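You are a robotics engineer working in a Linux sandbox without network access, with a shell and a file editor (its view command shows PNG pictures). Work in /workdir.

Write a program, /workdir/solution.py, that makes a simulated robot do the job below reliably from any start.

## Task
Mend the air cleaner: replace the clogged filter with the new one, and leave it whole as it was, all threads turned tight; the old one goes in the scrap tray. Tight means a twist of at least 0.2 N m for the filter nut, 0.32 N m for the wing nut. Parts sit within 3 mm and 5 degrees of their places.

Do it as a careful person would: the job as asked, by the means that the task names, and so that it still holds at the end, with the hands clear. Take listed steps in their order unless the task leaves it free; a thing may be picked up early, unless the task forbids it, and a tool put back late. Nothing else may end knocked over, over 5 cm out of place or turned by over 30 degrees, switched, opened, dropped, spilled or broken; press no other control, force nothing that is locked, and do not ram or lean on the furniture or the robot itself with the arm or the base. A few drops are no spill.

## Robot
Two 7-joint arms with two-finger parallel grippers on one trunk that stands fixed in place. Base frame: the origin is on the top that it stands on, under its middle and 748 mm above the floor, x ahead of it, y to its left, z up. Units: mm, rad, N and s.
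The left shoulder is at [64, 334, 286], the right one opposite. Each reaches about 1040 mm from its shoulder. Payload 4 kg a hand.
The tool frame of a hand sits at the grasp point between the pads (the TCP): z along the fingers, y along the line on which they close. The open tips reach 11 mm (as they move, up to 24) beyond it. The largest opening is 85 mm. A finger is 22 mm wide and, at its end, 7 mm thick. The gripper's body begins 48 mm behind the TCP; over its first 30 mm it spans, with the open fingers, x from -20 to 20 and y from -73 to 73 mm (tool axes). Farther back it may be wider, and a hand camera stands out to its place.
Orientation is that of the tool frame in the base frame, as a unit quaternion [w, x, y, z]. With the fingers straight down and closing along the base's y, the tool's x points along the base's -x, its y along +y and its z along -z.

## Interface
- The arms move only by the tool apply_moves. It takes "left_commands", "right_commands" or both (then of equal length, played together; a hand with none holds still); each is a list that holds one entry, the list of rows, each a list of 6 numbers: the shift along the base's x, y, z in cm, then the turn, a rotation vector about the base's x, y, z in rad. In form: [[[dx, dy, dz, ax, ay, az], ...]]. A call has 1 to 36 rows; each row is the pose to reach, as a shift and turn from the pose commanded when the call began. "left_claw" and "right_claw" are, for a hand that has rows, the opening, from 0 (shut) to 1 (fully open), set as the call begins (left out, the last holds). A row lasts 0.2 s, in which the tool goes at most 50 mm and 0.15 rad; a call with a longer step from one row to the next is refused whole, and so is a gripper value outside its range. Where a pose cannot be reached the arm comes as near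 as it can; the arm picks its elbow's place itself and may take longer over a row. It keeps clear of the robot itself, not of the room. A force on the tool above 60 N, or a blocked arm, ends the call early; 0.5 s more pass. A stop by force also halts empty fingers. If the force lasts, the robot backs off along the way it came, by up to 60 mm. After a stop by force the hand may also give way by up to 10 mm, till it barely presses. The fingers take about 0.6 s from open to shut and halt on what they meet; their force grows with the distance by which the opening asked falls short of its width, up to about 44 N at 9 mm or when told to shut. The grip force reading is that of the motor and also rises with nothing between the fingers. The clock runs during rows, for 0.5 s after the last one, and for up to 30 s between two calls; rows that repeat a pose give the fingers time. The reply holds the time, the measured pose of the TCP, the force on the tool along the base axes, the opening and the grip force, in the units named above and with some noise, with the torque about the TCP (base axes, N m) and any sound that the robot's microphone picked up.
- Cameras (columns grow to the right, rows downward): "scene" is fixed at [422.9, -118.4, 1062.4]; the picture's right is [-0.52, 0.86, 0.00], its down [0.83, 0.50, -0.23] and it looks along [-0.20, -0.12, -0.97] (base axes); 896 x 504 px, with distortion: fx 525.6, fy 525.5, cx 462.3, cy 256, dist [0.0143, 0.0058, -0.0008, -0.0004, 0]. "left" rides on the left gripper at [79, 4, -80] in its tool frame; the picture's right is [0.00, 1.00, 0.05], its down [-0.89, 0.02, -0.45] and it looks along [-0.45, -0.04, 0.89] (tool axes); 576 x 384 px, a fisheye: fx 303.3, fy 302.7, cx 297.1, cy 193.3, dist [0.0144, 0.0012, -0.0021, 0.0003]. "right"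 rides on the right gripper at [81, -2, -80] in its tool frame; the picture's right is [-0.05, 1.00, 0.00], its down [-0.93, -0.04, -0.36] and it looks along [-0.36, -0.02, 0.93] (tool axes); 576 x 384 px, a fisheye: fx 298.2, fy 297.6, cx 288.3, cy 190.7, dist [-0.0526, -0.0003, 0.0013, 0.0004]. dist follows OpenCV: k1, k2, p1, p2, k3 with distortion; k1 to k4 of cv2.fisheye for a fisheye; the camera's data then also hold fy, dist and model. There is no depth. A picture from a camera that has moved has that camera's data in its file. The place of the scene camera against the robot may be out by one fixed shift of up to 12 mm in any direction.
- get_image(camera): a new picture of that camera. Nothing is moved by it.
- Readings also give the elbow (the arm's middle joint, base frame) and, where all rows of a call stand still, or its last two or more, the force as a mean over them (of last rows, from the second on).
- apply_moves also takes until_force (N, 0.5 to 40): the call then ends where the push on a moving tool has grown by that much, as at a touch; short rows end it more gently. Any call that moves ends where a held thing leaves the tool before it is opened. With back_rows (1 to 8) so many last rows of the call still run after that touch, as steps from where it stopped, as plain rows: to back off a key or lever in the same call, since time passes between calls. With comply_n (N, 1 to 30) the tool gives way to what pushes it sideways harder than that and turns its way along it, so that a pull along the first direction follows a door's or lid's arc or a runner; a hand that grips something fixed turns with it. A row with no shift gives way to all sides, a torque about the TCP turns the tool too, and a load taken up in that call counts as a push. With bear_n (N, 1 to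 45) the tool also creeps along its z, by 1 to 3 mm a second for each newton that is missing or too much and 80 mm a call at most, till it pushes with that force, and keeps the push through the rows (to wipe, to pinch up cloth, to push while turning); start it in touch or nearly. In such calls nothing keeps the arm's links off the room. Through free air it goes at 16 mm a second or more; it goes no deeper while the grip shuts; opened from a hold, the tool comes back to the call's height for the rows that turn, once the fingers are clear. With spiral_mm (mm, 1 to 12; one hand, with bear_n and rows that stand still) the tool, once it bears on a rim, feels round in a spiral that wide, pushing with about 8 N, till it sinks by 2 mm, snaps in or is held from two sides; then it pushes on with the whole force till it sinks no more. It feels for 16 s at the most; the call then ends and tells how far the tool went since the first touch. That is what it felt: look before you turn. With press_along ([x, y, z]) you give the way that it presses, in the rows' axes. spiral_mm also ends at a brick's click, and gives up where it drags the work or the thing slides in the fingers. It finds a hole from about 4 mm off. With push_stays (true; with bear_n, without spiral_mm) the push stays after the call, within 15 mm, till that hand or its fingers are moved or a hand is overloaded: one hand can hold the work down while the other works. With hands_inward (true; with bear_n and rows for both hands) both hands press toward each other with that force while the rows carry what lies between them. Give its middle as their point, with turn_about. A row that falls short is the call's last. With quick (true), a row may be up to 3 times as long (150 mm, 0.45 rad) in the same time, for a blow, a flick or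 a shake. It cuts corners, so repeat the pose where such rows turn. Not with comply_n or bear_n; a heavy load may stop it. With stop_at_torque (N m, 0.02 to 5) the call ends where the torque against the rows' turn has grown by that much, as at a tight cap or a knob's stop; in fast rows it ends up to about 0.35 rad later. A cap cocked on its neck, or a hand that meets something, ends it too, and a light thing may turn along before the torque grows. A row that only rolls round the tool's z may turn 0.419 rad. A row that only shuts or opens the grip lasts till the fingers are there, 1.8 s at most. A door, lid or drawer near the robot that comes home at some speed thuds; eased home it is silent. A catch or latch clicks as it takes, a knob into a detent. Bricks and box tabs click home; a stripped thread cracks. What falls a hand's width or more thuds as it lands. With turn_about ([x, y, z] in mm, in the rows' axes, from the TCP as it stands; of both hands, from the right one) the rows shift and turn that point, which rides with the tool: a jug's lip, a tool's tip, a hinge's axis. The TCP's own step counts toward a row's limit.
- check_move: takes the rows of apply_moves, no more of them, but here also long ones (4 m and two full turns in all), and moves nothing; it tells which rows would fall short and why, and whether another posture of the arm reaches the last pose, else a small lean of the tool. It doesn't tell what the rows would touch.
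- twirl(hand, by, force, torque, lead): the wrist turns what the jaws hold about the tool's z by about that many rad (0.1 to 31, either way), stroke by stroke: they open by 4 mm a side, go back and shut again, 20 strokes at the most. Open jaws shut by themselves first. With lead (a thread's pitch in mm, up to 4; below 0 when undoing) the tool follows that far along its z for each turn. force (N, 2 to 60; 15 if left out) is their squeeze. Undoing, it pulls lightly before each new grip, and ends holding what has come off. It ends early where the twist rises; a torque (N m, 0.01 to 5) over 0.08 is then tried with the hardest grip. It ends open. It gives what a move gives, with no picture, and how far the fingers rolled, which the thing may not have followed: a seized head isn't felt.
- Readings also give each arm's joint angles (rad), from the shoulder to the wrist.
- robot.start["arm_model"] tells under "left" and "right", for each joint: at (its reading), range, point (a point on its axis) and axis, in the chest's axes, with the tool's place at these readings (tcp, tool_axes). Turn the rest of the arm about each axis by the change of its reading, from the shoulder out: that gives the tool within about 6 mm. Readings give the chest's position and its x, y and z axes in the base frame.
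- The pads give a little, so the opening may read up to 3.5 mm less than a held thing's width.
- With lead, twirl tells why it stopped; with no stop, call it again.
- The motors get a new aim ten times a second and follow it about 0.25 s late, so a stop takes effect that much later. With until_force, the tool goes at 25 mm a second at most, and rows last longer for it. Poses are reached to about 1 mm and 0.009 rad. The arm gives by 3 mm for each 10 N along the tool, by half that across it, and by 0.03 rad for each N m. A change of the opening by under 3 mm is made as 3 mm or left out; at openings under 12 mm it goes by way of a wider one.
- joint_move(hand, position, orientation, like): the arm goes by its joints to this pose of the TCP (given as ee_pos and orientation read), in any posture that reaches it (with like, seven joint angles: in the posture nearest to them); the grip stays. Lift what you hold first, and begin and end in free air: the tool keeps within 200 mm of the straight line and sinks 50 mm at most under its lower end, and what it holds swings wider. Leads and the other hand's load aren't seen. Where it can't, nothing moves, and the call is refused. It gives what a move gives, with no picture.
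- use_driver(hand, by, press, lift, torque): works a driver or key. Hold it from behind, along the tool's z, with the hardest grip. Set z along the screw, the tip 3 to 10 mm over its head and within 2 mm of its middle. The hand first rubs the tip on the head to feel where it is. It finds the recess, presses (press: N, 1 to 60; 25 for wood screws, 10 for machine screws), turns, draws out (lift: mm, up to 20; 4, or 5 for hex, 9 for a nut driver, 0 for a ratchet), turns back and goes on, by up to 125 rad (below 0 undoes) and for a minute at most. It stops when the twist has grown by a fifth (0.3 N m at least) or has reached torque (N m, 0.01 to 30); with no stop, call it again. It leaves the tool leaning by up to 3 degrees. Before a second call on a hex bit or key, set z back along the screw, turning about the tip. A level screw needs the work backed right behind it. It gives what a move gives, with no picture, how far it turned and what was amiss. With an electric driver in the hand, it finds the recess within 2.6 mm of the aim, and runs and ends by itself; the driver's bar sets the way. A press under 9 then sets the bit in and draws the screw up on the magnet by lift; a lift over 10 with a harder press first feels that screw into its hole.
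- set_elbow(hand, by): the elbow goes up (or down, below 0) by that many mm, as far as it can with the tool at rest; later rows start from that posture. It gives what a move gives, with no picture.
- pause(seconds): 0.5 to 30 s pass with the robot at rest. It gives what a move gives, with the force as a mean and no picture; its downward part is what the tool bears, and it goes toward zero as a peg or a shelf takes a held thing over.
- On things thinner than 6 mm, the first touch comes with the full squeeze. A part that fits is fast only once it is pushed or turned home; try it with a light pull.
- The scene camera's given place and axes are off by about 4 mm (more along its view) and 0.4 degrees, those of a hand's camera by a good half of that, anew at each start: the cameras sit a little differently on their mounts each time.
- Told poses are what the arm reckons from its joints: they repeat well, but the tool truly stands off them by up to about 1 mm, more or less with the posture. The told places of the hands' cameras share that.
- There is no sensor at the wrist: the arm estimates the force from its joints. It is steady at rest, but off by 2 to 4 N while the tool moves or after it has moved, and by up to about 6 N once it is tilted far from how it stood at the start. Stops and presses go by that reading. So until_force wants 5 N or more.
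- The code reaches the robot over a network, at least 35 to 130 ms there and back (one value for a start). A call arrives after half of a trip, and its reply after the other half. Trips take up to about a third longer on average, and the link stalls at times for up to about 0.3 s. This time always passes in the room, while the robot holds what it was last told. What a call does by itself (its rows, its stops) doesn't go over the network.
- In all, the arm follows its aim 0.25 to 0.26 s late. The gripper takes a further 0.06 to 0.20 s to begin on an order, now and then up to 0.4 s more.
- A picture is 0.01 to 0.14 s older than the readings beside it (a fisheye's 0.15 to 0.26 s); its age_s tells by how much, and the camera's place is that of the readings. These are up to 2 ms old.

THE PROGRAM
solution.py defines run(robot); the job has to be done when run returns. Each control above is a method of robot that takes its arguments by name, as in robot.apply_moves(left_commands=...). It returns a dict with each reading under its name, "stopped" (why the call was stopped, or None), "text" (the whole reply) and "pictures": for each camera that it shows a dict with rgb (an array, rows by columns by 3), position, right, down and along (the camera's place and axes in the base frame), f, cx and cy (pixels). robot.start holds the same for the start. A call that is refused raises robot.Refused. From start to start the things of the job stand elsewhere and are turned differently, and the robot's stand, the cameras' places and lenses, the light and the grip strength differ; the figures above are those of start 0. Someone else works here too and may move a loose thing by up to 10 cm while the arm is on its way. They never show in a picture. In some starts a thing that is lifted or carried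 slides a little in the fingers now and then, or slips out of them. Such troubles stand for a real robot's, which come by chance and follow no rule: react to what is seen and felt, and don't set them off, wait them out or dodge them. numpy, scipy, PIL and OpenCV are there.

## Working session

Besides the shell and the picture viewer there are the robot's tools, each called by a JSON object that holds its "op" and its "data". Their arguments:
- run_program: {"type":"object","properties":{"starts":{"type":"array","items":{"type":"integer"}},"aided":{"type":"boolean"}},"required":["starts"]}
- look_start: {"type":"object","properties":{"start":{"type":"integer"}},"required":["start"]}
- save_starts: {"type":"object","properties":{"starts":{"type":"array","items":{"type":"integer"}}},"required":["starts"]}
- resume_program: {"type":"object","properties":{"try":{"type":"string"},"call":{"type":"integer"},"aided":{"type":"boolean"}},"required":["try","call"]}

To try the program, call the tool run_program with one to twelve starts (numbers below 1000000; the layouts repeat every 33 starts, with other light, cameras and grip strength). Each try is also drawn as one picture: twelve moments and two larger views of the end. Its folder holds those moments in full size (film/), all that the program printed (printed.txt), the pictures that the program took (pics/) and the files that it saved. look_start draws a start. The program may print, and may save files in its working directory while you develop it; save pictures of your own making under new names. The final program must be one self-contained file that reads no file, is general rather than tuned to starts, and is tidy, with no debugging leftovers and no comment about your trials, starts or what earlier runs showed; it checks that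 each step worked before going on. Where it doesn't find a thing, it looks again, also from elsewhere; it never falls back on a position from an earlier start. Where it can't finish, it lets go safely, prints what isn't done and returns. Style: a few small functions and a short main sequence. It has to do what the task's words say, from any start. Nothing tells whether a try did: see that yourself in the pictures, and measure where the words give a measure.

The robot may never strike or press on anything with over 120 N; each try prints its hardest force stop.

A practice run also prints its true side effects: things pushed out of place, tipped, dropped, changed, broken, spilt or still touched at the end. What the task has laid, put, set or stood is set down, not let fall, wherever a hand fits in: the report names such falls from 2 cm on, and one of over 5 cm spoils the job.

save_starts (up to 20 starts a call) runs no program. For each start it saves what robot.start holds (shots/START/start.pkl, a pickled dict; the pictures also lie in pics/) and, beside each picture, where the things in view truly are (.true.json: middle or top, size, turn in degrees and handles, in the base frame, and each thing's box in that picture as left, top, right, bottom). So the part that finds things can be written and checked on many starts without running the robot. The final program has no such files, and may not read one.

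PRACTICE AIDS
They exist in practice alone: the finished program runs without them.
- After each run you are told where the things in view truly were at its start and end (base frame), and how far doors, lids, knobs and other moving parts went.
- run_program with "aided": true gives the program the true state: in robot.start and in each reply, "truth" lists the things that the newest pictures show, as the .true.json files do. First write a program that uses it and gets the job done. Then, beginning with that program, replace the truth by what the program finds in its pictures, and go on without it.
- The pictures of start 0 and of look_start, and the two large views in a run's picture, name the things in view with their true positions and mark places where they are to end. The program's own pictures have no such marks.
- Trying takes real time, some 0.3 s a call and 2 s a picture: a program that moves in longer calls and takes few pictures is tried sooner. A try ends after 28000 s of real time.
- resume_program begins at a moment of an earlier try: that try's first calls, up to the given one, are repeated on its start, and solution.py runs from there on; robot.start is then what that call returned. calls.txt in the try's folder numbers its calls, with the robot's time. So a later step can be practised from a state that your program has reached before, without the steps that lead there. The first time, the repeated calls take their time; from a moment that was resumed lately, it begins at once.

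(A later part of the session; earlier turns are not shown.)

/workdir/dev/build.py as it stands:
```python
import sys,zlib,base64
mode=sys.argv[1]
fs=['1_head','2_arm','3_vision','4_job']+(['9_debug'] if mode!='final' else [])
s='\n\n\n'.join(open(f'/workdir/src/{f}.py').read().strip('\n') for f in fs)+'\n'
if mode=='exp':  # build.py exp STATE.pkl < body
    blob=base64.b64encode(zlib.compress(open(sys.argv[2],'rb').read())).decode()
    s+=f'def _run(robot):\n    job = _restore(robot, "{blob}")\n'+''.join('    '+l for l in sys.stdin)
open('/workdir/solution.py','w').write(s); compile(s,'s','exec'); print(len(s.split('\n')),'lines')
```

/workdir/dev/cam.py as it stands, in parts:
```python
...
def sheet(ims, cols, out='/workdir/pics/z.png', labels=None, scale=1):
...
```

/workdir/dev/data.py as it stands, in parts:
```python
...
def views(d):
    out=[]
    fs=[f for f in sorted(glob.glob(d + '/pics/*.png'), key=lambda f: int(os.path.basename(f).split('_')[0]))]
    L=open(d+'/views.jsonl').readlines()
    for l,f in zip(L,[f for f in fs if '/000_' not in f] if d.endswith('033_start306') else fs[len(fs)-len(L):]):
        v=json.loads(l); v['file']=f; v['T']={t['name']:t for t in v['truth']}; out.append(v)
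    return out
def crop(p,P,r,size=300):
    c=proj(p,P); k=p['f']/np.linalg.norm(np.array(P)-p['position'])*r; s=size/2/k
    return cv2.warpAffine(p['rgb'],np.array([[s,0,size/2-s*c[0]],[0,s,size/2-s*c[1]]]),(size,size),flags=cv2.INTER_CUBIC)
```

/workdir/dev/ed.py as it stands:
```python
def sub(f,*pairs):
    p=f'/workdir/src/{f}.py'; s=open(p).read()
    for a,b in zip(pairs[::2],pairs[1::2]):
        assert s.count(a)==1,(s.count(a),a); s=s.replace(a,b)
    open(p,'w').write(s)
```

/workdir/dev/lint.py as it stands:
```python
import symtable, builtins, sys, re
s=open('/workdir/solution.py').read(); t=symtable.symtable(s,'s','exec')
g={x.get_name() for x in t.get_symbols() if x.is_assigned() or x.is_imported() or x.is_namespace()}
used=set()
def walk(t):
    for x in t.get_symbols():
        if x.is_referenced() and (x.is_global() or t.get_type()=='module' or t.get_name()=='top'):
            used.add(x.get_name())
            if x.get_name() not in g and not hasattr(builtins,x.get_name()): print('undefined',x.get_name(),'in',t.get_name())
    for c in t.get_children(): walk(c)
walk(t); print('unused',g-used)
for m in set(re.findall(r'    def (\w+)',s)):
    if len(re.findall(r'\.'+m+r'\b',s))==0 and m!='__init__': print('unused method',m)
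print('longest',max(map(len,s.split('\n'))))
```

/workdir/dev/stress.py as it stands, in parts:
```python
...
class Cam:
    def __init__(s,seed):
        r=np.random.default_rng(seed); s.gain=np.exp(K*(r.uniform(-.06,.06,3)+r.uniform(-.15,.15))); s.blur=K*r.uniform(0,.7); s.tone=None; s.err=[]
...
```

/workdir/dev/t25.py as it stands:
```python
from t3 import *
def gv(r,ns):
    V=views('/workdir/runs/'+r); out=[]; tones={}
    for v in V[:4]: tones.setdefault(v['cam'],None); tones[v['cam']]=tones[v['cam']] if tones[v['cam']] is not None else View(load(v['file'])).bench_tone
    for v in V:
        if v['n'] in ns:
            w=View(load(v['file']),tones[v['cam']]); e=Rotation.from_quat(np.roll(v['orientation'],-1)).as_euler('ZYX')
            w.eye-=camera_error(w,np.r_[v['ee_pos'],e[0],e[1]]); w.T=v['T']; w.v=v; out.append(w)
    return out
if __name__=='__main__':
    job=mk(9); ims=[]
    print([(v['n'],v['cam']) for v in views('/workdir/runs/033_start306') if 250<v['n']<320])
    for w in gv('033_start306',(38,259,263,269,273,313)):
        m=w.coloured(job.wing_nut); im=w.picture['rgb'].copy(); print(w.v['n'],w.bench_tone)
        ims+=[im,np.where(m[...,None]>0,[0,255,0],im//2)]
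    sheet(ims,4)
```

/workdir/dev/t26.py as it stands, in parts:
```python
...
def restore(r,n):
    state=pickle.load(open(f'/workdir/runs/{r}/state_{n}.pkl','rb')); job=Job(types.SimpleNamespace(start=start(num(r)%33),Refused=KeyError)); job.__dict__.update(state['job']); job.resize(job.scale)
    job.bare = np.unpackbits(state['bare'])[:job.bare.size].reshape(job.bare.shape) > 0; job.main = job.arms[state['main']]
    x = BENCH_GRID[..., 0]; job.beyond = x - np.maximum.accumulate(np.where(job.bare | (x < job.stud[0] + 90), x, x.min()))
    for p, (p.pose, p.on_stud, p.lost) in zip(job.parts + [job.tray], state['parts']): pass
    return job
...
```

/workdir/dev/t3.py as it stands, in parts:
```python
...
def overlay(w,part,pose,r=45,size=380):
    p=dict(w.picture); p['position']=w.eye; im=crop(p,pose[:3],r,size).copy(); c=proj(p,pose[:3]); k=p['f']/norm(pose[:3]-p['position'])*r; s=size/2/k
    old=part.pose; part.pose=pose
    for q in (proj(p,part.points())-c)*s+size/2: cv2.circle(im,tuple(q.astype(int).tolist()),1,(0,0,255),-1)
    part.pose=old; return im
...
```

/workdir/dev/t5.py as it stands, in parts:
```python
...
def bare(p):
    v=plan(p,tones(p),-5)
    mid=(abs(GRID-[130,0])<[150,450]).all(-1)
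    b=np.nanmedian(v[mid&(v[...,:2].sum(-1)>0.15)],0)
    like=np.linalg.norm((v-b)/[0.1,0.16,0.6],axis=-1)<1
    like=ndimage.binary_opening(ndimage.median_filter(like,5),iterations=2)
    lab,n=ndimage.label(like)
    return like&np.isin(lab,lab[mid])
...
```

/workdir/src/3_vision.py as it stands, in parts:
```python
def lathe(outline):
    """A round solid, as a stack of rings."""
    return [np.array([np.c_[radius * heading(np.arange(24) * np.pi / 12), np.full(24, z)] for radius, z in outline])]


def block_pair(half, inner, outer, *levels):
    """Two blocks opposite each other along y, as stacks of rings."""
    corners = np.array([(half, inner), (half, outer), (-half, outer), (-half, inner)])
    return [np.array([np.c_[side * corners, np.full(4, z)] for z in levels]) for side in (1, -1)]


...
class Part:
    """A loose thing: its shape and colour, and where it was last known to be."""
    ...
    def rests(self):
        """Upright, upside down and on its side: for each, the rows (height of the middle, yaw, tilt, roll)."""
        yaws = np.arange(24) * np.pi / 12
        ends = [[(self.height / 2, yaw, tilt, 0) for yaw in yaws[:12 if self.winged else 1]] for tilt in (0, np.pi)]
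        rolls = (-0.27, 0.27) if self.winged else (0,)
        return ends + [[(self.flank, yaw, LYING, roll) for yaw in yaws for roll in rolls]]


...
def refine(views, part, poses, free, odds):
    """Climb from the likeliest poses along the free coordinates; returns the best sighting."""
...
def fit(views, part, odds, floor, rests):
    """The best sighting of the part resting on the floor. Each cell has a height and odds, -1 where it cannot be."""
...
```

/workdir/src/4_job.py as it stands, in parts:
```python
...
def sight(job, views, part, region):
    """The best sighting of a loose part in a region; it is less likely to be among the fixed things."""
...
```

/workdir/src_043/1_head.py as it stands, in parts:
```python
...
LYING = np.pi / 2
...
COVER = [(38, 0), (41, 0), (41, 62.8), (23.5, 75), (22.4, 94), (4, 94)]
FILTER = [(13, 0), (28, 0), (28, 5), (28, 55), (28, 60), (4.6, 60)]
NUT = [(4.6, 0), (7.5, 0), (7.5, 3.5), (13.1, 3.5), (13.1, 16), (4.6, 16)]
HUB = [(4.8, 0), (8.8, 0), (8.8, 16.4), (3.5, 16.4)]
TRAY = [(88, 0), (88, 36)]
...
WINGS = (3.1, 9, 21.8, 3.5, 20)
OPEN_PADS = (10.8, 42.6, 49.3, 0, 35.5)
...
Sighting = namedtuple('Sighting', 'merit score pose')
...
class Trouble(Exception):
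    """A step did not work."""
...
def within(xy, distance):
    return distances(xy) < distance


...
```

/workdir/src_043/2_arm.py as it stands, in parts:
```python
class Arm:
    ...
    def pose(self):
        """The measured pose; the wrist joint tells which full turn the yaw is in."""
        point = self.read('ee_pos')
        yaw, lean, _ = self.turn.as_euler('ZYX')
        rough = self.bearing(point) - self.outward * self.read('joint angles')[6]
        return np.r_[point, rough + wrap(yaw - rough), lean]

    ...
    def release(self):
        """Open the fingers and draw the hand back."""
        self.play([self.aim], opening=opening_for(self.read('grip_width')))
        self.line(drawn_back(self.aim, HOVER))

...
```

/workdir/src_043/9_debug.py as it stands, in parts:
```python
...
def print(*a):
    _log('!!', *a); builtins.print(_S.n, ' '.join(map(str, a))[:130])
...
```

View /workdir/pics/z.png

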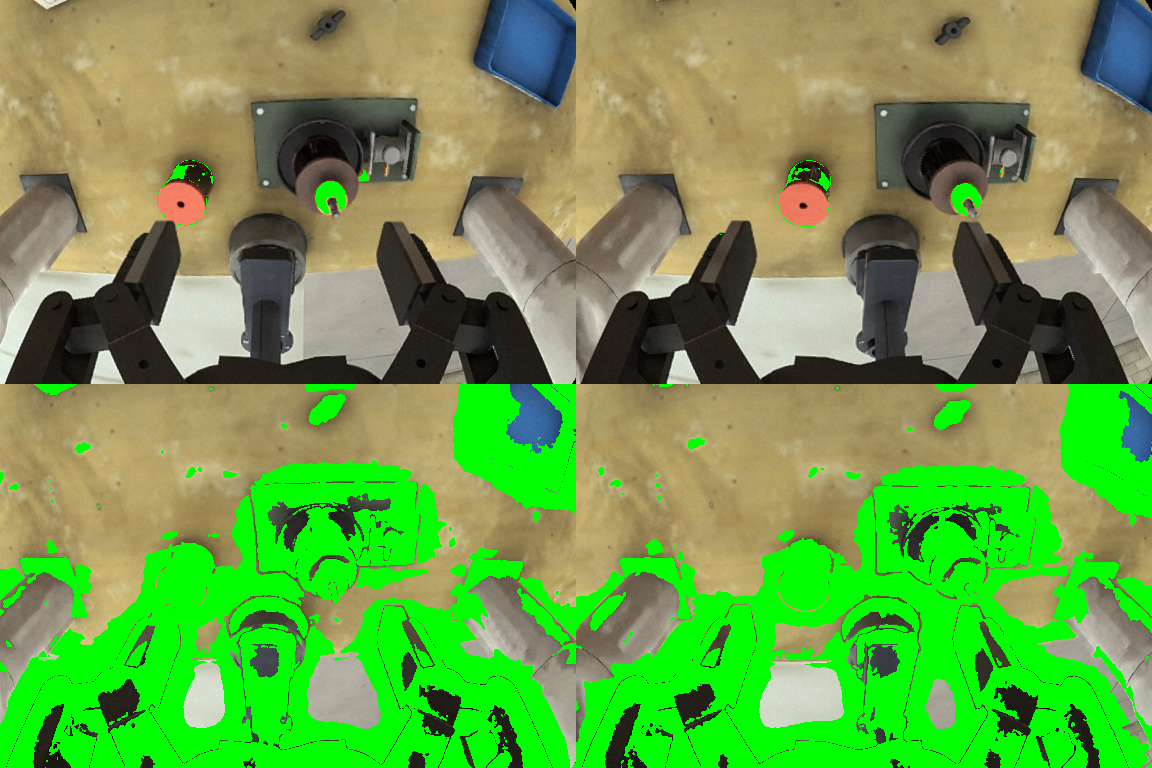

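```bash
cd /workdir/dev; python - <<'E'
from ed import sub
sub('3_vision','''    def __init__(self, name, colour, solids, waist=0, seat=0, tight=0, faint=0):
        self.name, self.tight, self.winged = name, tight, len(solids) > 1
        self.colours = [colour, stands_out]  # ways to tell its pixels; the first is in use
        self.faint = faint                   # the share of its edges that a close look misses when it is upside down
        self.missed = []                     # places at which it has been missed since it was last held
''','''    def __init__(self, name, solids, *colours, waist=0, seat=0, tight=0, faint=0):
        self.name, self.tight, self.winged = name, tight, len(solids) > 1
        self.colours = list(colours)  # ways to tell its pixels; the first is in use
        self.faint = faint            # the share of its edges that a close look misses when it is upside down
        self.missed = []              # places at which it has been missed since it was last held
''',"Part('finger pads', lambda pixels, *_: pixels.light > 0, block_pair(*OPEN_PADS))","Part('finger pads', block_pair(*OPEN_PADS), lambda pixels, *_: pixels.light > 0)")
sub('4_job','''        self.wing_nut = Part('wing nut', is_black, lathe(HUB) + block_pair(*WINGS), waist=17.6, seat=142, tight=0.32)
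        self.cover = Part('filter cover', is_red, lathe(COVER), waist=45, seat=48)
        self.nut = Part('filter nut', is_brass, lathe(NUT), waist=26.2, seat=108, tight=0.2, faint=0.12)
        self.old = Part('clogged filter', is_dull, lathe(FILTER), waist=56, seat=48)
        self.new = Part('new filter', is_orange, lathe(FILTER), waist=56, seat=48)
        self.tray = Part('scrap tray', is_blue, lathe(TRAY))
''','''        self.wing_nut = Part('wing nut', lathe(HUB) + block_pair(*WINGS), is_black, stands_out,
                             waist=17.6, seat=142, tight=0.32)
        self.cover = Part('filter cover', lathe(COVER), is_red, stands_out, waist=45, seat=48)
        self.nut = Part('filter nut', lathe(NUT), is_brass, stands_out, waist=26.2, seat=108, tight=0.2, faint=0.12)
        self.old = Part('clogged filter', lathe(FILTER), is_dull, waist=56, seat=48)
        self.new = Part('new filter', lathe(FILTER), is_orange, waist=56, seat=48)
        self.tray = Part('scrap tray', lathe(TRAY), is_blue)
''','every other time, in any colour."""','a new search tells it another way."""','Look for a loose part until a sighting convinces, or take the best;','Look for a loose part until a sighting convinces, or take the best;')
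sub('2_arm','''            self.release()
            raise Trouble(f'the fingers did not get''','''            part.pose[:2], part.lost = self.aim[:2], True
            self.release()
            raise Trouble(f'the fingers did not get''')
E
cd ..; python dev/build.py final; python dev/lint.py; cd dev; (ONLY='filter nut' python stress.py close 0; ONLY='filter nut' python stress.py close 1;  python stress.py far 1; echo ANY; ANY=1 ONLY=nut python stress.py close 1; ANY=1 python stress.py far 1; python stress.py survey 1 039,043,044; python stress.py stud 1 032,033,039,043,044; echo done ) > stress.out 2>&1 &
sleep 570; grep -E '^(survey|close|far|stud|ANY|done|[A-Za-z]*Error)' /workdir/dev/stress.out
```

```text
1162 lines
unused {'run'}
longest 120
close 0.0 filter nut 78 err [  0.76   1.26 100.45] val [0.58 0.63 0.8 ] [('030_start221:266', 100.5, 0.58), ('030_start220:194', 1.9, 0.81), ('030_start204:269', 1.5, 0.82)]
close 1.0 filter nut 78 err [0.76 1.26 1.85] val [0.58 0.63 0.8 ] [('030_start220:194', 1.9, 0.82), ('030_start221:266', 1.5, 0.69), ('030_start204:269', 1.5, 0.82)]
far 1.0 filter nut 45 err [1.48 3.55 3.87] val [0.52 0.86 1.24] [('026_start195:341', 3.9, 0.94), ('026_start195:298', 3.8, 0.84), ('031_start250:222', 3.8, 1.24)]
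far 1.0 wing nut 23 err [1.86 3.   3.18] val [0.64 0.65 0.77] [('024_start162:188', 3.2, 0.83), ('030_start199:216', 3.1, 0.64), ('031_start233:186', 3.0, 0.83)]
ANY
close 1.0 filter nut 78 err [0.78 1.27 1.47] val [0.58 0.63 0.8 ] [('030_start221:266', 1.5, 0.69), ('030_start204:269', 1.5, 0.82), ('030_start220:194', 1.4, 0.82)]
close 1.0 wing nut 80 err [0.81 1.33 2.1 ] val [0.5  0.55 0.61] [('026_start170:112', 2.1, 0.63), ('026_start170:379', 1.9, 0.57), ('026_start176:433', 1.8, 0.65)]
```

```bash
for i in $(seq 57); do grep -q '^done' /workdir/dev/stress.out && break; sleep 10; done; grep -E '^(survey|close|far|stud|ANY|done|[A-Za-z]*Error)' /workdir/dev/stress.out | tail -n +5
```

```text
ANY
close 1.0 filter nut 78 err [0.78 1.27 1.47] val [0.58 0.63 0.8 ] [('030_start221:266', 1.5, 0.69), ('030_start204:269', 1.5, 0.82), ('030_start220:194', 1.4, 0.82)]
close 1.0 wing nut 80 err [0.81 1.33 2.1 ] val [0.5  0.55 0.61] [('026_start170:112', 2.1, 0.63), ('026_start170:379', 1.9, 0.57), ('026_start176:433', 1.8, 0.65)]
far 1.0 filter nut 45 err [  1.41   3.74 179.02] val [0.53 0.71 1.15] [('024_start162:188', 179.0, 0.53), ('026_start195:298', 3.8, 1.04), ('026_start195:341', 3.8, 1.0)]
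far 1.0 wing nut 23 err [1.61 2.61 3.18] val [0.44 0.46 0.78] [('024_start162:188', 3.2, 0.84), ('030_start199:216', 3.1, 0.57), ('030_start199:171', 2.7, 0.59)]
survey 1.0 new 35 err [2.63 5.06 7.35] val [0.65 0.67 0.76] [('044_start360', 7.4, 0.77), ('043_start342', 6.8, 0.77), ('039_start336', 5.4, 0.75)]
survey 1.0 stud 35 err [3.04 5.58 9.42] val [0.93 0.95 0.99] [('039_start336', 9.4, 1.0), ('044_start360', 6.6, 0.96), ('039_start331', 5.7, 1.0)]
```

```bash
cd /workdir/dev; cat > t44.py <<'E'
from t26 import *
name='030_start221'; d='/workdir/runs/'+name
ns=sorted(int(f.split('_')[-1][:-4]) for f in glob.glob(d+'/state_*.pkl'))
w,=gv(name,[266]); job=restore(name,max(n for n in ns if n<266)); p=job.nut; t=w.T[p.name]; print(t); p.pose[:3]=t['centre']; ims=[]
for rest in p.rests():
    s=fit([w],p,within(p.pose,43)-1.,np.full(job.bare.shape,job.bench),[rest]); print(s); ims.append(overlay(w,p,s.pose,30))
print(sight(job,[w],p,within(p.pose,43)))
sheet(ims+[crop(w.picture,t['centre'],30,380)],4)
E
python t44.py 2>&1 | tail; grep -E '^(stud|done)' stress.out
```

```text
{'name': 'filter nut', 'centre': [405.0, 15.0, 4.0], 'size': [28.0, 28.0, 16.0], 'yaw': -110.0, 'tilt': 0, 'foot_top_z': [-4.0, 13.0]}
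Sighting(merit=np.float64(1.277918815612793), score=np.float32(0.6801259), pose=array([403.4 ,  14.85,   4.35,   0.  ,   0.  ,   0.  ]))
Sighting(merit=np.float64(1.2783647537231446), score=np.float32(0.58057183), pose=array([404.4 ,  15.  ,   4.35,   0.  ,   3.14,   0.  ]))
Sighting(merit=np.float64(0.9090119135379792), score=np.float32(0.391219), pose=array([399.15,  17.3 ,   9.6 ,   5.87,   1.57,   0.  ]))
Sighting(merit=np.float64(1.2783647537231446), score=np.float32(0.58057183), pose=array([404.4 ,  15.  ,   4.35,   0.  ,   3.14,   0.  ]))
stud 1.0 size 59 err [0.51 1.39 3.51] val [1. 1. 1.] [('033_start299', 3.5, 1.0), ('044_start359', 2.5, 1.0), ('032_start288', 1.6, 1.0)]
stud 1.0 stud 59 err [0.52 1.01 1.66] val [0.47 0.48 0.56] [('033_start297', 1.7, 0.61), ('039_start297', 1.6, 0.55), ('043_start348', 1.5, 0.53)]
done
```

View /workdir/pics/z.png

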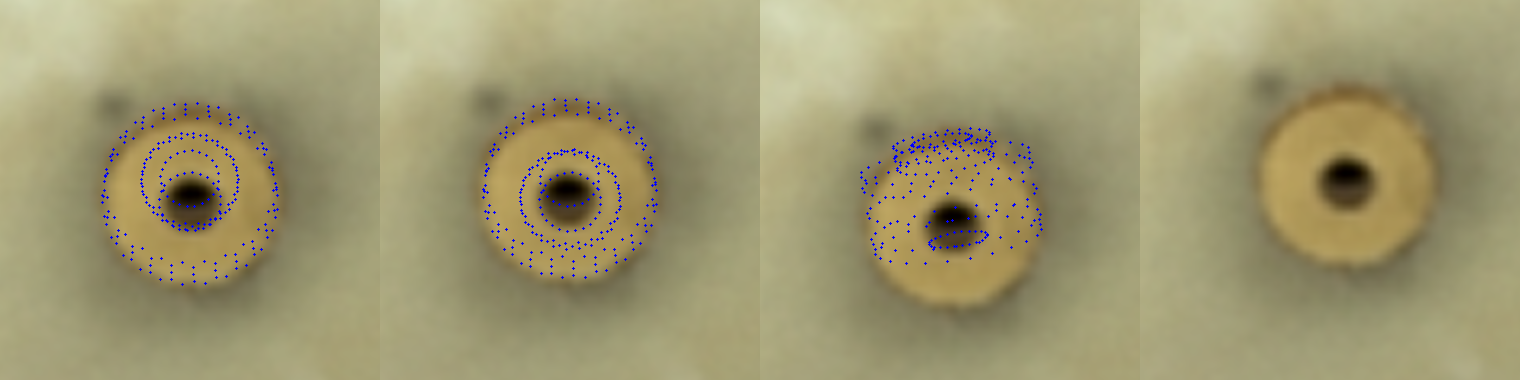

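```bash
cd /workdir/dev; python - <<'E'
from ed import sub
sub('3_vision','''    sightings = [Sighting(0, 0, part.pose)]
''','''    sightings = [Sighting(0, 0, part.pose)]
    allowances = {0: 0, LYING: -0.08, np.pi: (part.faint if part.missed and len(views) == 1 else 0) - 0.02}
''','''        allowance = {0: 0, LYING: -0.08, np.pi: part.faint * (len(views) == 1) - 0.02}[poses[0, 4]]
        sightings.append(refine(views, part, poses, [0, 1, 3] if len(rest) > 1 else [0, 1], odds + allowance))
''','''        free = [0, 1, 3] if len(rest) > 1 else [0, 1]
        sightings.append(refine(views, part, poses, free, odds + allowances[poses[0, 4]]))
''')
E
cd ..; python dev/build.py final; python dev/lint.py; python dev/build.py debug; rm -rf src_046; cp -r src src_046
```

```text
1163 lines
unused {'run'}
longest 120
1227 lines
```

{"op": "run_program", "data": {"starts": [5526,400,401,402,403,404,405,406,407,408,409,410]}}

```text
start 5526: the program ran to its end; ended at 1051 s after 588 calls; force stops 0; side effects: none; picture: runs/046_start5526/film.png
truly, at the start (base frame, mm): new filter middle [104.0, 94.0, 26.0], turned 52.0 degrees; filter cover middle [152.0, -53.0, 90.0], turned -86.0 degrees; wing nut middle [152.0, -53.0, 146.0], turned 64.0 degrees; cleaner scrap top [307.0, -319.0, 1.0], turned -102.0 degrees; leaflet middle [464.0, 48.0, 139.0], turned -84.0 degrees; scrap tray middle [307.0, -319.0, 15.0], turned -102.0 degrees
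truly, at the end (base frame, mm): filter cover middle [152.0, -54.0, 90.0], turned -4.0 degrees; wing nut middle [152.0, -53.0, 145.0], turned 50.0 degrees; clogged filter middle [305.0, -322.0, 30.0], turned -75.0 degrees
122 put_aside: the filter cover slipped out of the hand
END cpu 53

start 400: the program ran to its end; ended at 923 s after 462 calls; force stops 0; side effects: none; picture: runs/046_start400/film.png
truly, at the start (base frame, mm): new filter middle [248.0, 140.0, 27.0], turned -179.0 degrees; filter cover middle [133.0, 164.0, 90.0], turned -88.0 degrees; wing nut middle [133.0, 164.0, 145.0], turned -86.0 degrees; cleaner scrap top [107.0, -168.0, 3.0], turned -89.0 degrees; leaflet middle [469.0, 124.0, 123.0], turned -76.0 degrees
truly, at the end (base frame, mm): new filter middle [133.0, 164.0, 73.0], turned 136.0 degrees; filter cover middle [134.0, 165.0, 90.0], turned -82.0 degrees; filter nut middle [133.0, 164.0, 110.0], turned 41.0 degrees; wing nut middle [133.0, 164.0, 144.0], turned -89.0 degrees; clogged filter middle [106.0, -171.0, 32.0], turned -33.0 degrees
END cpu 31

start 401: the program ran to its end; ended at 922 s after 471 calls; force stops 0; side effects: none; picture: runs/046_start401/film.png
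truly, at the start (base frame, mm): new filter middle [252.0, 529.0, 29.0], turned -31.0 degrees; filter cover middle [141.0, 217.0, 94.0], turned -90.0 degrees; wing nut middle [141.0, 217.0, 151.0], turned -90.0 degrees; cleaner scrap top [179.0, -128.0, 3.0], turned -104.0 degrees; leaflet middle [397.0, 247.0, 141.0], turned -88.0 degrees; scrap tray middle [179.0, -128.0, 16.0], turned -104.0 degrees
truly, at the end (base frame, mm): new filter middle [141.0, 217.0, 77.0], turned 87.0 degrees; filter cover middle [142.0, 217.0, 94.0], turned -91.0 degrees; filter nut middle [141.0, 217.0, 115.0], turned 97.0 degrees; wing nut middle [141.0, 217.0, 151.0], turned 10.0 degrees; clogged filter middle [177.0, -129.0, 33.0], turned -39.0 degrees; cleaner scrap top [179.0, -128.0, 3.0], turned -104.0 degrees
END cpu 37

start 402: the program ran to its end; ended at 867 s after 461 calls; force stops 0; side effects: none; picture: runs/046_start402/film.png
truly, at the start (base frame, mm): new filter middle [244.0, 138.0, 25.0], turned -133.0 degrees; filter cover middle [138.0, -96.0, 94.0], turned -84.0 degrees; wing nut middle [138.0, -96.0, 155.0], turned -84.0 degrees; cleaner scrap top [301.0, -349.0, -4.0], turned -59.0 degrees; leaflet middle [512.0, -82.0, 131.0], turned -85.0 degrees; scrap tray middle [301.0, -349.0, 9.0], turned -59.0 degrees
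truly, at the end (base frame, mm): filter cover middle [139.0, -96.0, 94.0], turned -84.0 degrees; wing nut middle [138.0, -96.0, 155.0], turned -119.0 degrees; clogged filter middle [298.0, -350.0, 28.0], turned 157.0 degrees; cleaner scrap top [301.0, -349.0, -4.0], turned -59.0 degrees
END cpu 35

start 403: the program ran to its end; ended at 840 s after 438 calls; force stops 0; side effects: none; picture: runs/046_start403/film.png
truly, at the start (base frame, mm): new filter middle [260.0, 57.0, 23.0], turned 34.0 degrees; filter cover middle [139.0, 106.0, 86.0], turned -95.0 degrees; wing nut middle [139.0, 106.0, 141.0], turned 8.0 degrees; cleaner scrap top [242.0, -79.0, -2.0], turned -95.0 degrees; leaflet middle [477.0, 154.0, 125.0], turned -97.0 degrees; scrap tray middle [242.0, -79.0, 12.0], turned -95.0 degrees
truly, at the end (base frame, mm): new filter middle [139.0, 107.0, 70.0], turned -17.0 degrees; filter cover middle [138.0, 106.0, 86.0], turned -95.0 degrees; wing nut middle [139.0, 106.0, 141.0], turned -47.0 degrees; clogged filter middle [240.0, -78.0, 27.0], turned -41.0 degrees; cleaner scrap top [242.0, -79.0, -2.0], turned -95.0 degrees
109 put_aside: the wing nut slipped out of the hand
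END cpu 38

start 404: the program ran to its end; ended at 971 s after 492 calls; force stops 0; side effects: none; picture: runs/046_start404/film.png
truly, at the start (base frame, mm): new filter middle [119.0, 229.0, 32.0], turned 70.0 degrees; filter cover middle [149.0, 120.0, 102.0], turned -94.0 degrees; wing nut middle [149.0, 120.0, 165.0], turned -127.0 degrees; cleaner scrap top [90.0, -156.0, 4.0], turned -90.0 degrees; leaflet middle [442.0, -17.0, 132.0], turned -91.0 degrees
truly, at the end (base frame, mm): new filter middle [150.0, 121.0, 84.0], turned 89.0 degrees; filter cover middle [150.0, 121.0, 102.0], turned -94.0 degrees; filter nut middle [149.0, 120.0, 125.0], turned -32.0 degrees; wing nut middle [149.0, 120.0, 163.0], turned -61.0 degrees; clogged filter middle [85.0, -155.0, 36.0], turned -53.0 degrees; cleaner scrap top [90.0, -156.0, 4.0], turned -90.0 degrees
END cpu 35

start 405: the program ran to its end; ended at 1013 s after 537 calls; force stops 0; side effects: none; picture: runs/046_start405/film.png
truly, at the start (base frame, mm): new filter middle [308.0, -555.0, 22.0], turned 14.0 degrees; filter cover middle [208.0, -257.0, 82.0], turned 85.0 degrees; wing nut middle [208.0, -257.0, 136.0], turned 85.0 degrees; cleaner scrap top [152.0, 67.0, -2.0], turned 86.0 degrees
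truly, at the end (base frame, mm): filter cover middle [209.0, -257.0, 82.0], turned 78.0 degrees; wing nut middle [208.0, -257.0, 136.0], turned 149.0 degrees; clogged filter middle [150.0, 67.0, 26.0], turned 48.0 degrees; cleaner scrap top [152.0, 67.0, -2.0], turned 86.0 degrees
319 put_on: the filter nut slipped out of the hand
END cpu 35

start 406: the program ran to its end; ended at 937 s after 497 calls; force stops 0; side effects: none; picture: runs/046_start406/film.png
truly, at the start (base frame, mm): new filter middle [257.0, 236.0, 24.0], turned -46.0 degrees; filter cover middle [149.0, 67.0, 86.0], turned -84.0 degrees; wing nut middle [149.0, 67.0, 141.0], turned 79.0 degrees; cleaner scrap top [282.0, -182.0, -1.0], turned -56.0 degrees; leaflet middle [454.0, 193.0, 134.0], turned -102.0 degrees; scrap tray middle [282.0, -182.0, 12.0], turned -56.0 degrees
truly, at the end (base frame, mm): new filter middle [149.0, 68.0, 70.0], turned -112.0 degrees; filter cover middle [149.0, 68.0, 86.0], turned -83.0 degrees; filter nut middle [149.0, 67.0, 106.0], turned 34.0 degrees; wing nut middle [149.0, 67.0, 140.0], turned -39.0 degrees; clogged filter middle [283.0, -183.0, 28.0], turned -149.0 degrees; cleaner scrap top [282.0, -182.0, -1.0], turned -56.0 degrees
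229 scrap: the clogged filter slipped out of the hand
END cpu 41

start 407: the program ran to its end; ended at 724 s after 482 calls; force stops 0; side effects: none; picture: runs/046_start407/film.png
truly, at the start (base frame, mm): new filter middle [65.0, -205.0, 28.0], turned -152.0 degrees; filter cover middle [179.0, -138.0, 93.0], turned 93.0 degrees; wing nut middle [179.0, -138.0, 151.0], turned 93.0 degrees; cleaner scrap top [134.0, 109.0, 2.0], turned 104.0 degrees
truly, at the end (base frame, mm): new filter middle [65.0, -205.0, 28.0], turned -152.0 degrees; filter cover middle [179.0, -142.0, 108.0], turned 97.0 degrees; wing nut middle [274.0, -234.0, 8.0], turned 156.0 degrees; clogged filter middle [179.0, -137.0, 76.0], turned 93.0 degrees; cleaner scrap top [134.0, 109.0, 2.0], turned 104.0 degrees
123 put_aside: the wing nut slipped out of the hand
140 put_aside: the filter cover slipped out of the hand
238 put_aside: the filter cover was not found
348 put_aside: the fingers do not get round the filter nut
360 put_aside: the fingers do not get round the filter nut
372 put_aside: the fingers do not get round the filter nut
384 put_aside: the fingers do not get round the filter nut
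396 put_aside: the fingers do not get round the filter nut
408 put_aside: the fingers do not get round the filter nut
420 put_aside: the fingers do not get round the filter nut
432 put_aside: the fingers do not get round the filter nut
444 put_aside: the fingers do not get round the filter nut
456 put_aside: the fingers do not get round the filter nut
468 put_aside: the fingers do not get round the filter nut
480 put_aside: the fingers do not get round the filter nut
482 Not done: put aside the filter nut
482 Not done: scrap the clogged filter
482 Not done: put on the new filter
482 Not done: put on the filter nut
482 Not done: put on the filter cover
482 Not done: put on the wing nut
END cpu 128

start 408: the program ran to its end; ended at 814 s after 430 calls; force stops 0; side effects: none; picture: runs/046_start408/film.png
truly, at the start (base frame, mm): new filter middle [271.0, -296.0, 19.0], turned -105.0 degrees; filter cover middle [175.0, -137.0, 79.0], turned 95.0 degrees; wing nut middle [175.0, -137.0, 135.0], turned 76.0 degrees; cleaner scrap top [160.0, 86.0, -5.0], turned 94.0 degrees; scrap tray middle [160.0, 86.0, 9.0], turned 94.0 degrees
truly, at the end (base frame, mm): filter cover middle [174.0, -138.0, 79.0], turned 95.0 degrees; wing nut middle [175.0, -137.0, 133.0], turned 174.0 degrees; clogged filter middle [158.0, 86.0, 23.0], turned 75.0 degrees; cleaner scrap top [160.0, 86.0, -5.0], turned 94.0 degrees
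178 put_aside: the filter nut slipped out of the hand
END cpu 33

start 409: the program ran to its end; ended at 930 s after 477 calls; force stops 0; side effects: none; picture: runs/046_start409/film.png
truly, at the start (base frame, mm): new filter middle [160.0, -202.0, 25.0], turned 81.0 degrees; filter cover middle [165.0, 140.0, 89.0], turned 86.0 degrees; wing nut middle [165.0, 140.0, 145.0], turned 122.0 degrees; cleaner scrap top [262.0, 389.0, 1.0], turned 61.0 degrees; scrap tray middle [262.0, 389.0, 15.0], turned 61.0 degrees
truly, at the end (base frame, mm): new filter middle [166.0, 140.0, 72.0], turned 36.0 degrees; filter cover middle [166.0, 141.0, 89.0], turned 85.0 degrees; wing nut middle [165.0, 140.0, 144.0], turned -170.0 degrees; clogged filter middle [260.0, 393.0, 30.0], turned -61.0 degrees; cleaner scrap top [262.0, 389.0, 1.0], turned 61.0 degrees
END cpu 41

start 410: the program ran to its end; ended at 933 s after 463 calls; force stops 0; side effects: none; picture: runs/046_start410/film.png
truly, at the start (base frame, mm): new filter middle [200.0, 264.0, 25.0], turned -14.0 degrees; filter cover middle [146.0, 132.0, 88.0], turned -86.0 degrees; wing nut middle [146.0, 132.0, 144.0], turned -86.0 degrees; cleaner scrap top [172.0, -117.0, -1.0], turned -58.0 degrees; leaflet middle [435.0, 158.0, 128.0], turned -96.0 degrees; scrap tray middle [172.0, -117.0, 12.0], turned -58.0 degrees
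truly, at the end (base frame, mm): new filter middle [146.0, 133.0, 72.0], turned -89.0 degrees; filter cover middle [147.0, 133.0, 88.0], turned -85.0 degrees; filter nut middle [146.0, 132.0, 109.0], turned -71.0 degrees; wing nut middle [146.0, 132.0, 144.0], turned -58.0 degrees; clogged filter middle [171.0, -116.0, 28.0], turned -52.0 degrees
END cpu 34
```

```bash
cd /workdir; awk '($1>=130 && $1<=150) || ($1>=338 && $1<=350) || /^!!/ && 0|| (/FIT filter cover/ && $1>100)' runs/046_start407/log.txt | cut -c1-200; cd dev; python - <<'E'
from t25 import *
V=views('/workdir/runs/046_start407'); V=[v for v in V if v['n']>140][:6]
sheet([v['file'] for v in V],3,labels=[v['n'] for v in V])
E
```

```text
130 250 l look_round/overlook/look p=292.8 -222.9 250.6 y=-0.00 F=2 2 -1 Tz=-0.06 w=85.0
131 FIT wing nut x2 0.60/0.81 at 275 -233 8 yaw=67 tilt=0 7s 
133 260 l put_aside/take_off/travel p=179.0 -137.3 210.7 y=-0.01 F=2 1 -2 Tz=0.09 w=85.0 q=1.7 0.5 0.6 1.5 -0.3 1.2 -1.0
134 260 l put_aside/take_off/align p=179.2 -137.3 210.4 y=-0.01 F=2 1 -2 Tz=0.07 w=72.2
135 261 l put_aside/take_off/align p=180.1 -137.0 210.3 y=0.01 F=1 1 -3 Tz=-0.10 w=72.2
136 262 l put_aside/take_off p=179.7 -137.6 175.1 y=0.00 F=1 2 -1 Tz=0.02 w=72.2
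137 264 l put_aside/take_off/touch p=180.3 -137.0 145.5 y=0.01 F=1 2 -0 Tz=0.03 w=72.2
138 266 l put_aside/take_off/grasp p=180.2 -137.1 145.6 y=0.01 F=2 2 -0 Tz=0.03 w=46.4
139 269 l put_aside/take_off p=180.2 -136.9 260.0 y=0.00 F=2 1 -2 Tz=-0.06 w=5.9 q=1.7 0.5 0.7 1.5 -0.3 1.3 -1.1 stopped in row 12 (left hand): the held thing left the tool; the commanded pose is now 
140 270 l put_aside/take_off p=180.3 -137.0 259.8 y=0.00 F=1 -0 -1 Tz=0.15 w=71.4
142 272 l look_round/overlook/travel p=220.1 -181.9 250.7 y=0.00 F=3 1 -2 Tz=0.01 w=71.4 q=1.6 0.6 0.6 1.3 -0.4 1.4 -1.0
143 273 l look_round/overlook/look p=220.2 -181.9 251.8 y=0.00 F=0 1 -2 Tz=-0.04 w=85.0
146 274 l look_round/overlook/travel p=219.8 -91.7 251.0 y=0.00 F=2 -0 -1 Tz=-0.09 w=85.0 q=1.7 0.4 0.7 1.6 -0.3 1.2 -0.9
147 275 l look_round/overlook/look p=219.6 -91.9 250.9 y=0.00 F=1 1 -1 Tz=0.00 w=85.0
148 FIT filter cover x2 0.32/0.50 at 166 -137 87 yaw=92 tilt=90 2s 
150 279 l look_round/overlook/travel p=201.0 -44.3 251.3 y=0.00 F=2 1 -2 Tz=-0.05 w=85.0 q=1.7 0.3 0.7 1.7 -0.2 1.2 -1.0
156 FIT filter cover x2 0.32/0.41 at 185 -143 94 yaw=0 tilt=180 2s 
164 FIT filter cover x2 0.26/0.52 at 171 -129 94 yaw=0 tilt=0 3s 
172 FIT filter cover x2 0.30/0.22 at 163 -133 87 yaw=199 tilt=90 1s 
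182 FIT filter cover x2 0.24/0.22 at 104 -122 45 yaw=0 tilt=180 1s 
190 FIT filter cover x2 0.00/0.00 at 180 -137 94 yaw=90 tilt=0 0s 
198 FIT filter cover x2 0.00/0.00 at 180 -137 94 yaw=90 tilt=0 0s 
210 FIT filter cover x2 0.00/0.00 at 180 -137 94 yaw=90 tilt=0 0s 
220 FIT filter cover x2 0.00/0.00 at 180 -137 94 yaw=90 tilt=0 0s 
230 FIT filter cover x2 0.00/0.00 at 180 -137 94 yaw=90 tilt=0 0s 
238 FIT filter cover x2 0.00/0.00 at 180 -137 94 yaw=90 tilt=0 0s 
246 FIT filter cover x2 0.56/0.44 at 161 70 43 yaw=198 tilt=90 7s 
254 FIT filter cover x2 0.46/0.38 at 178 -127 87 yaw=164 tilt=90 8s 
262 FIT filter cover x2 0.49/0.47 at 186 -148 94 yaw=0 tilt=180 6s 
270 FIT filter cover x2 0.53/0.39 at 360 -286 39 yaw=179 tilt=90 6s 
280 FIT filter cover x2 0.51/0.51 at 358 17 39 yaw=189 tilt=90 6s 
288 FIT filter cover x2 0.54/0.37 at 148 139 43 yaw=286 tilt=90 7s 
296 FIT filter cover x2 0.40/0.32 at 120 -254 39 yaw=40 tilt=90 5s 
306 FIT filter cover x2 0.45/0.30 at 157 116 43 yaw=297 tilt=90 7s 
318 FIT filter cover x2 0.42/0.30 at 124 -333 39 yaw=55 tilt=90 4s 
328 FIT filter cover x2 0.46/0.08 at 92 517 39 yaw=274 tilt=90 8s 
336 FIT filter cover x2 0.39/0.11 at 133 316 39 yaw=298 tilt=90 5s 
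338 562 l put_aside/take_off/travel p=179.7 -136.0 211.0 y=0.00 F=1 -0 -1 Tz=-0.01 w=85.0 q=0.9 0.6 -0.6 1.5 0.4 1.2 -1.6
342 check find_stroke/roll_limit/count_reachable left hand would fall short: row 26.. (row 26: the arm would meet the robot's body; short by 1.0 mm and 0.105 rad; another posture of the arm reaches t
343 check find_stroke/roll_limit/count_reachable left hand would fall short: row 26.. (row 26: the arm would meet the robot's body; short by 1.0 mm and 0.122 rad; another posture of the arm reaches t
344 check find_stroke/roll_limit/count_reachable left hand would fall short: row 26.. (row 26: the arm would meet the robot's body; short by 1.0 mm and 0.122 rad; another posture of the arm reaches t
345 563 l put_aside/take_off/align p=179.7 -135.9 210.9 y=0.00 F=1 -0 -1 Tz=0.00 w=56.6
346 569 l put_aside/take_off/align p=179.7 -138.7 210.8 y=-2.89 F=2 1 -1 Tz=-0.03 w=56.6
347 570 l put_aside/take_off p=179.5 -140.9 167.0 y=-2.89 F=2 -1 8 Tz=0.00 w=57.3
348 571 l put_aside/take_off/touch p=180.1 -143.8 165.8 y=-2.89 F=2 1 1 Tz=-0.12 w=56.9 TOUCH
350 576 l put_aside/take_off/travel p=180.1 -143.6 210.0 y=0.00 F=0 1 -1 Tz=0.00 w=56.6 q=1.0 0.6 -0.6 1.5 0.4 1.2 -1.6
```

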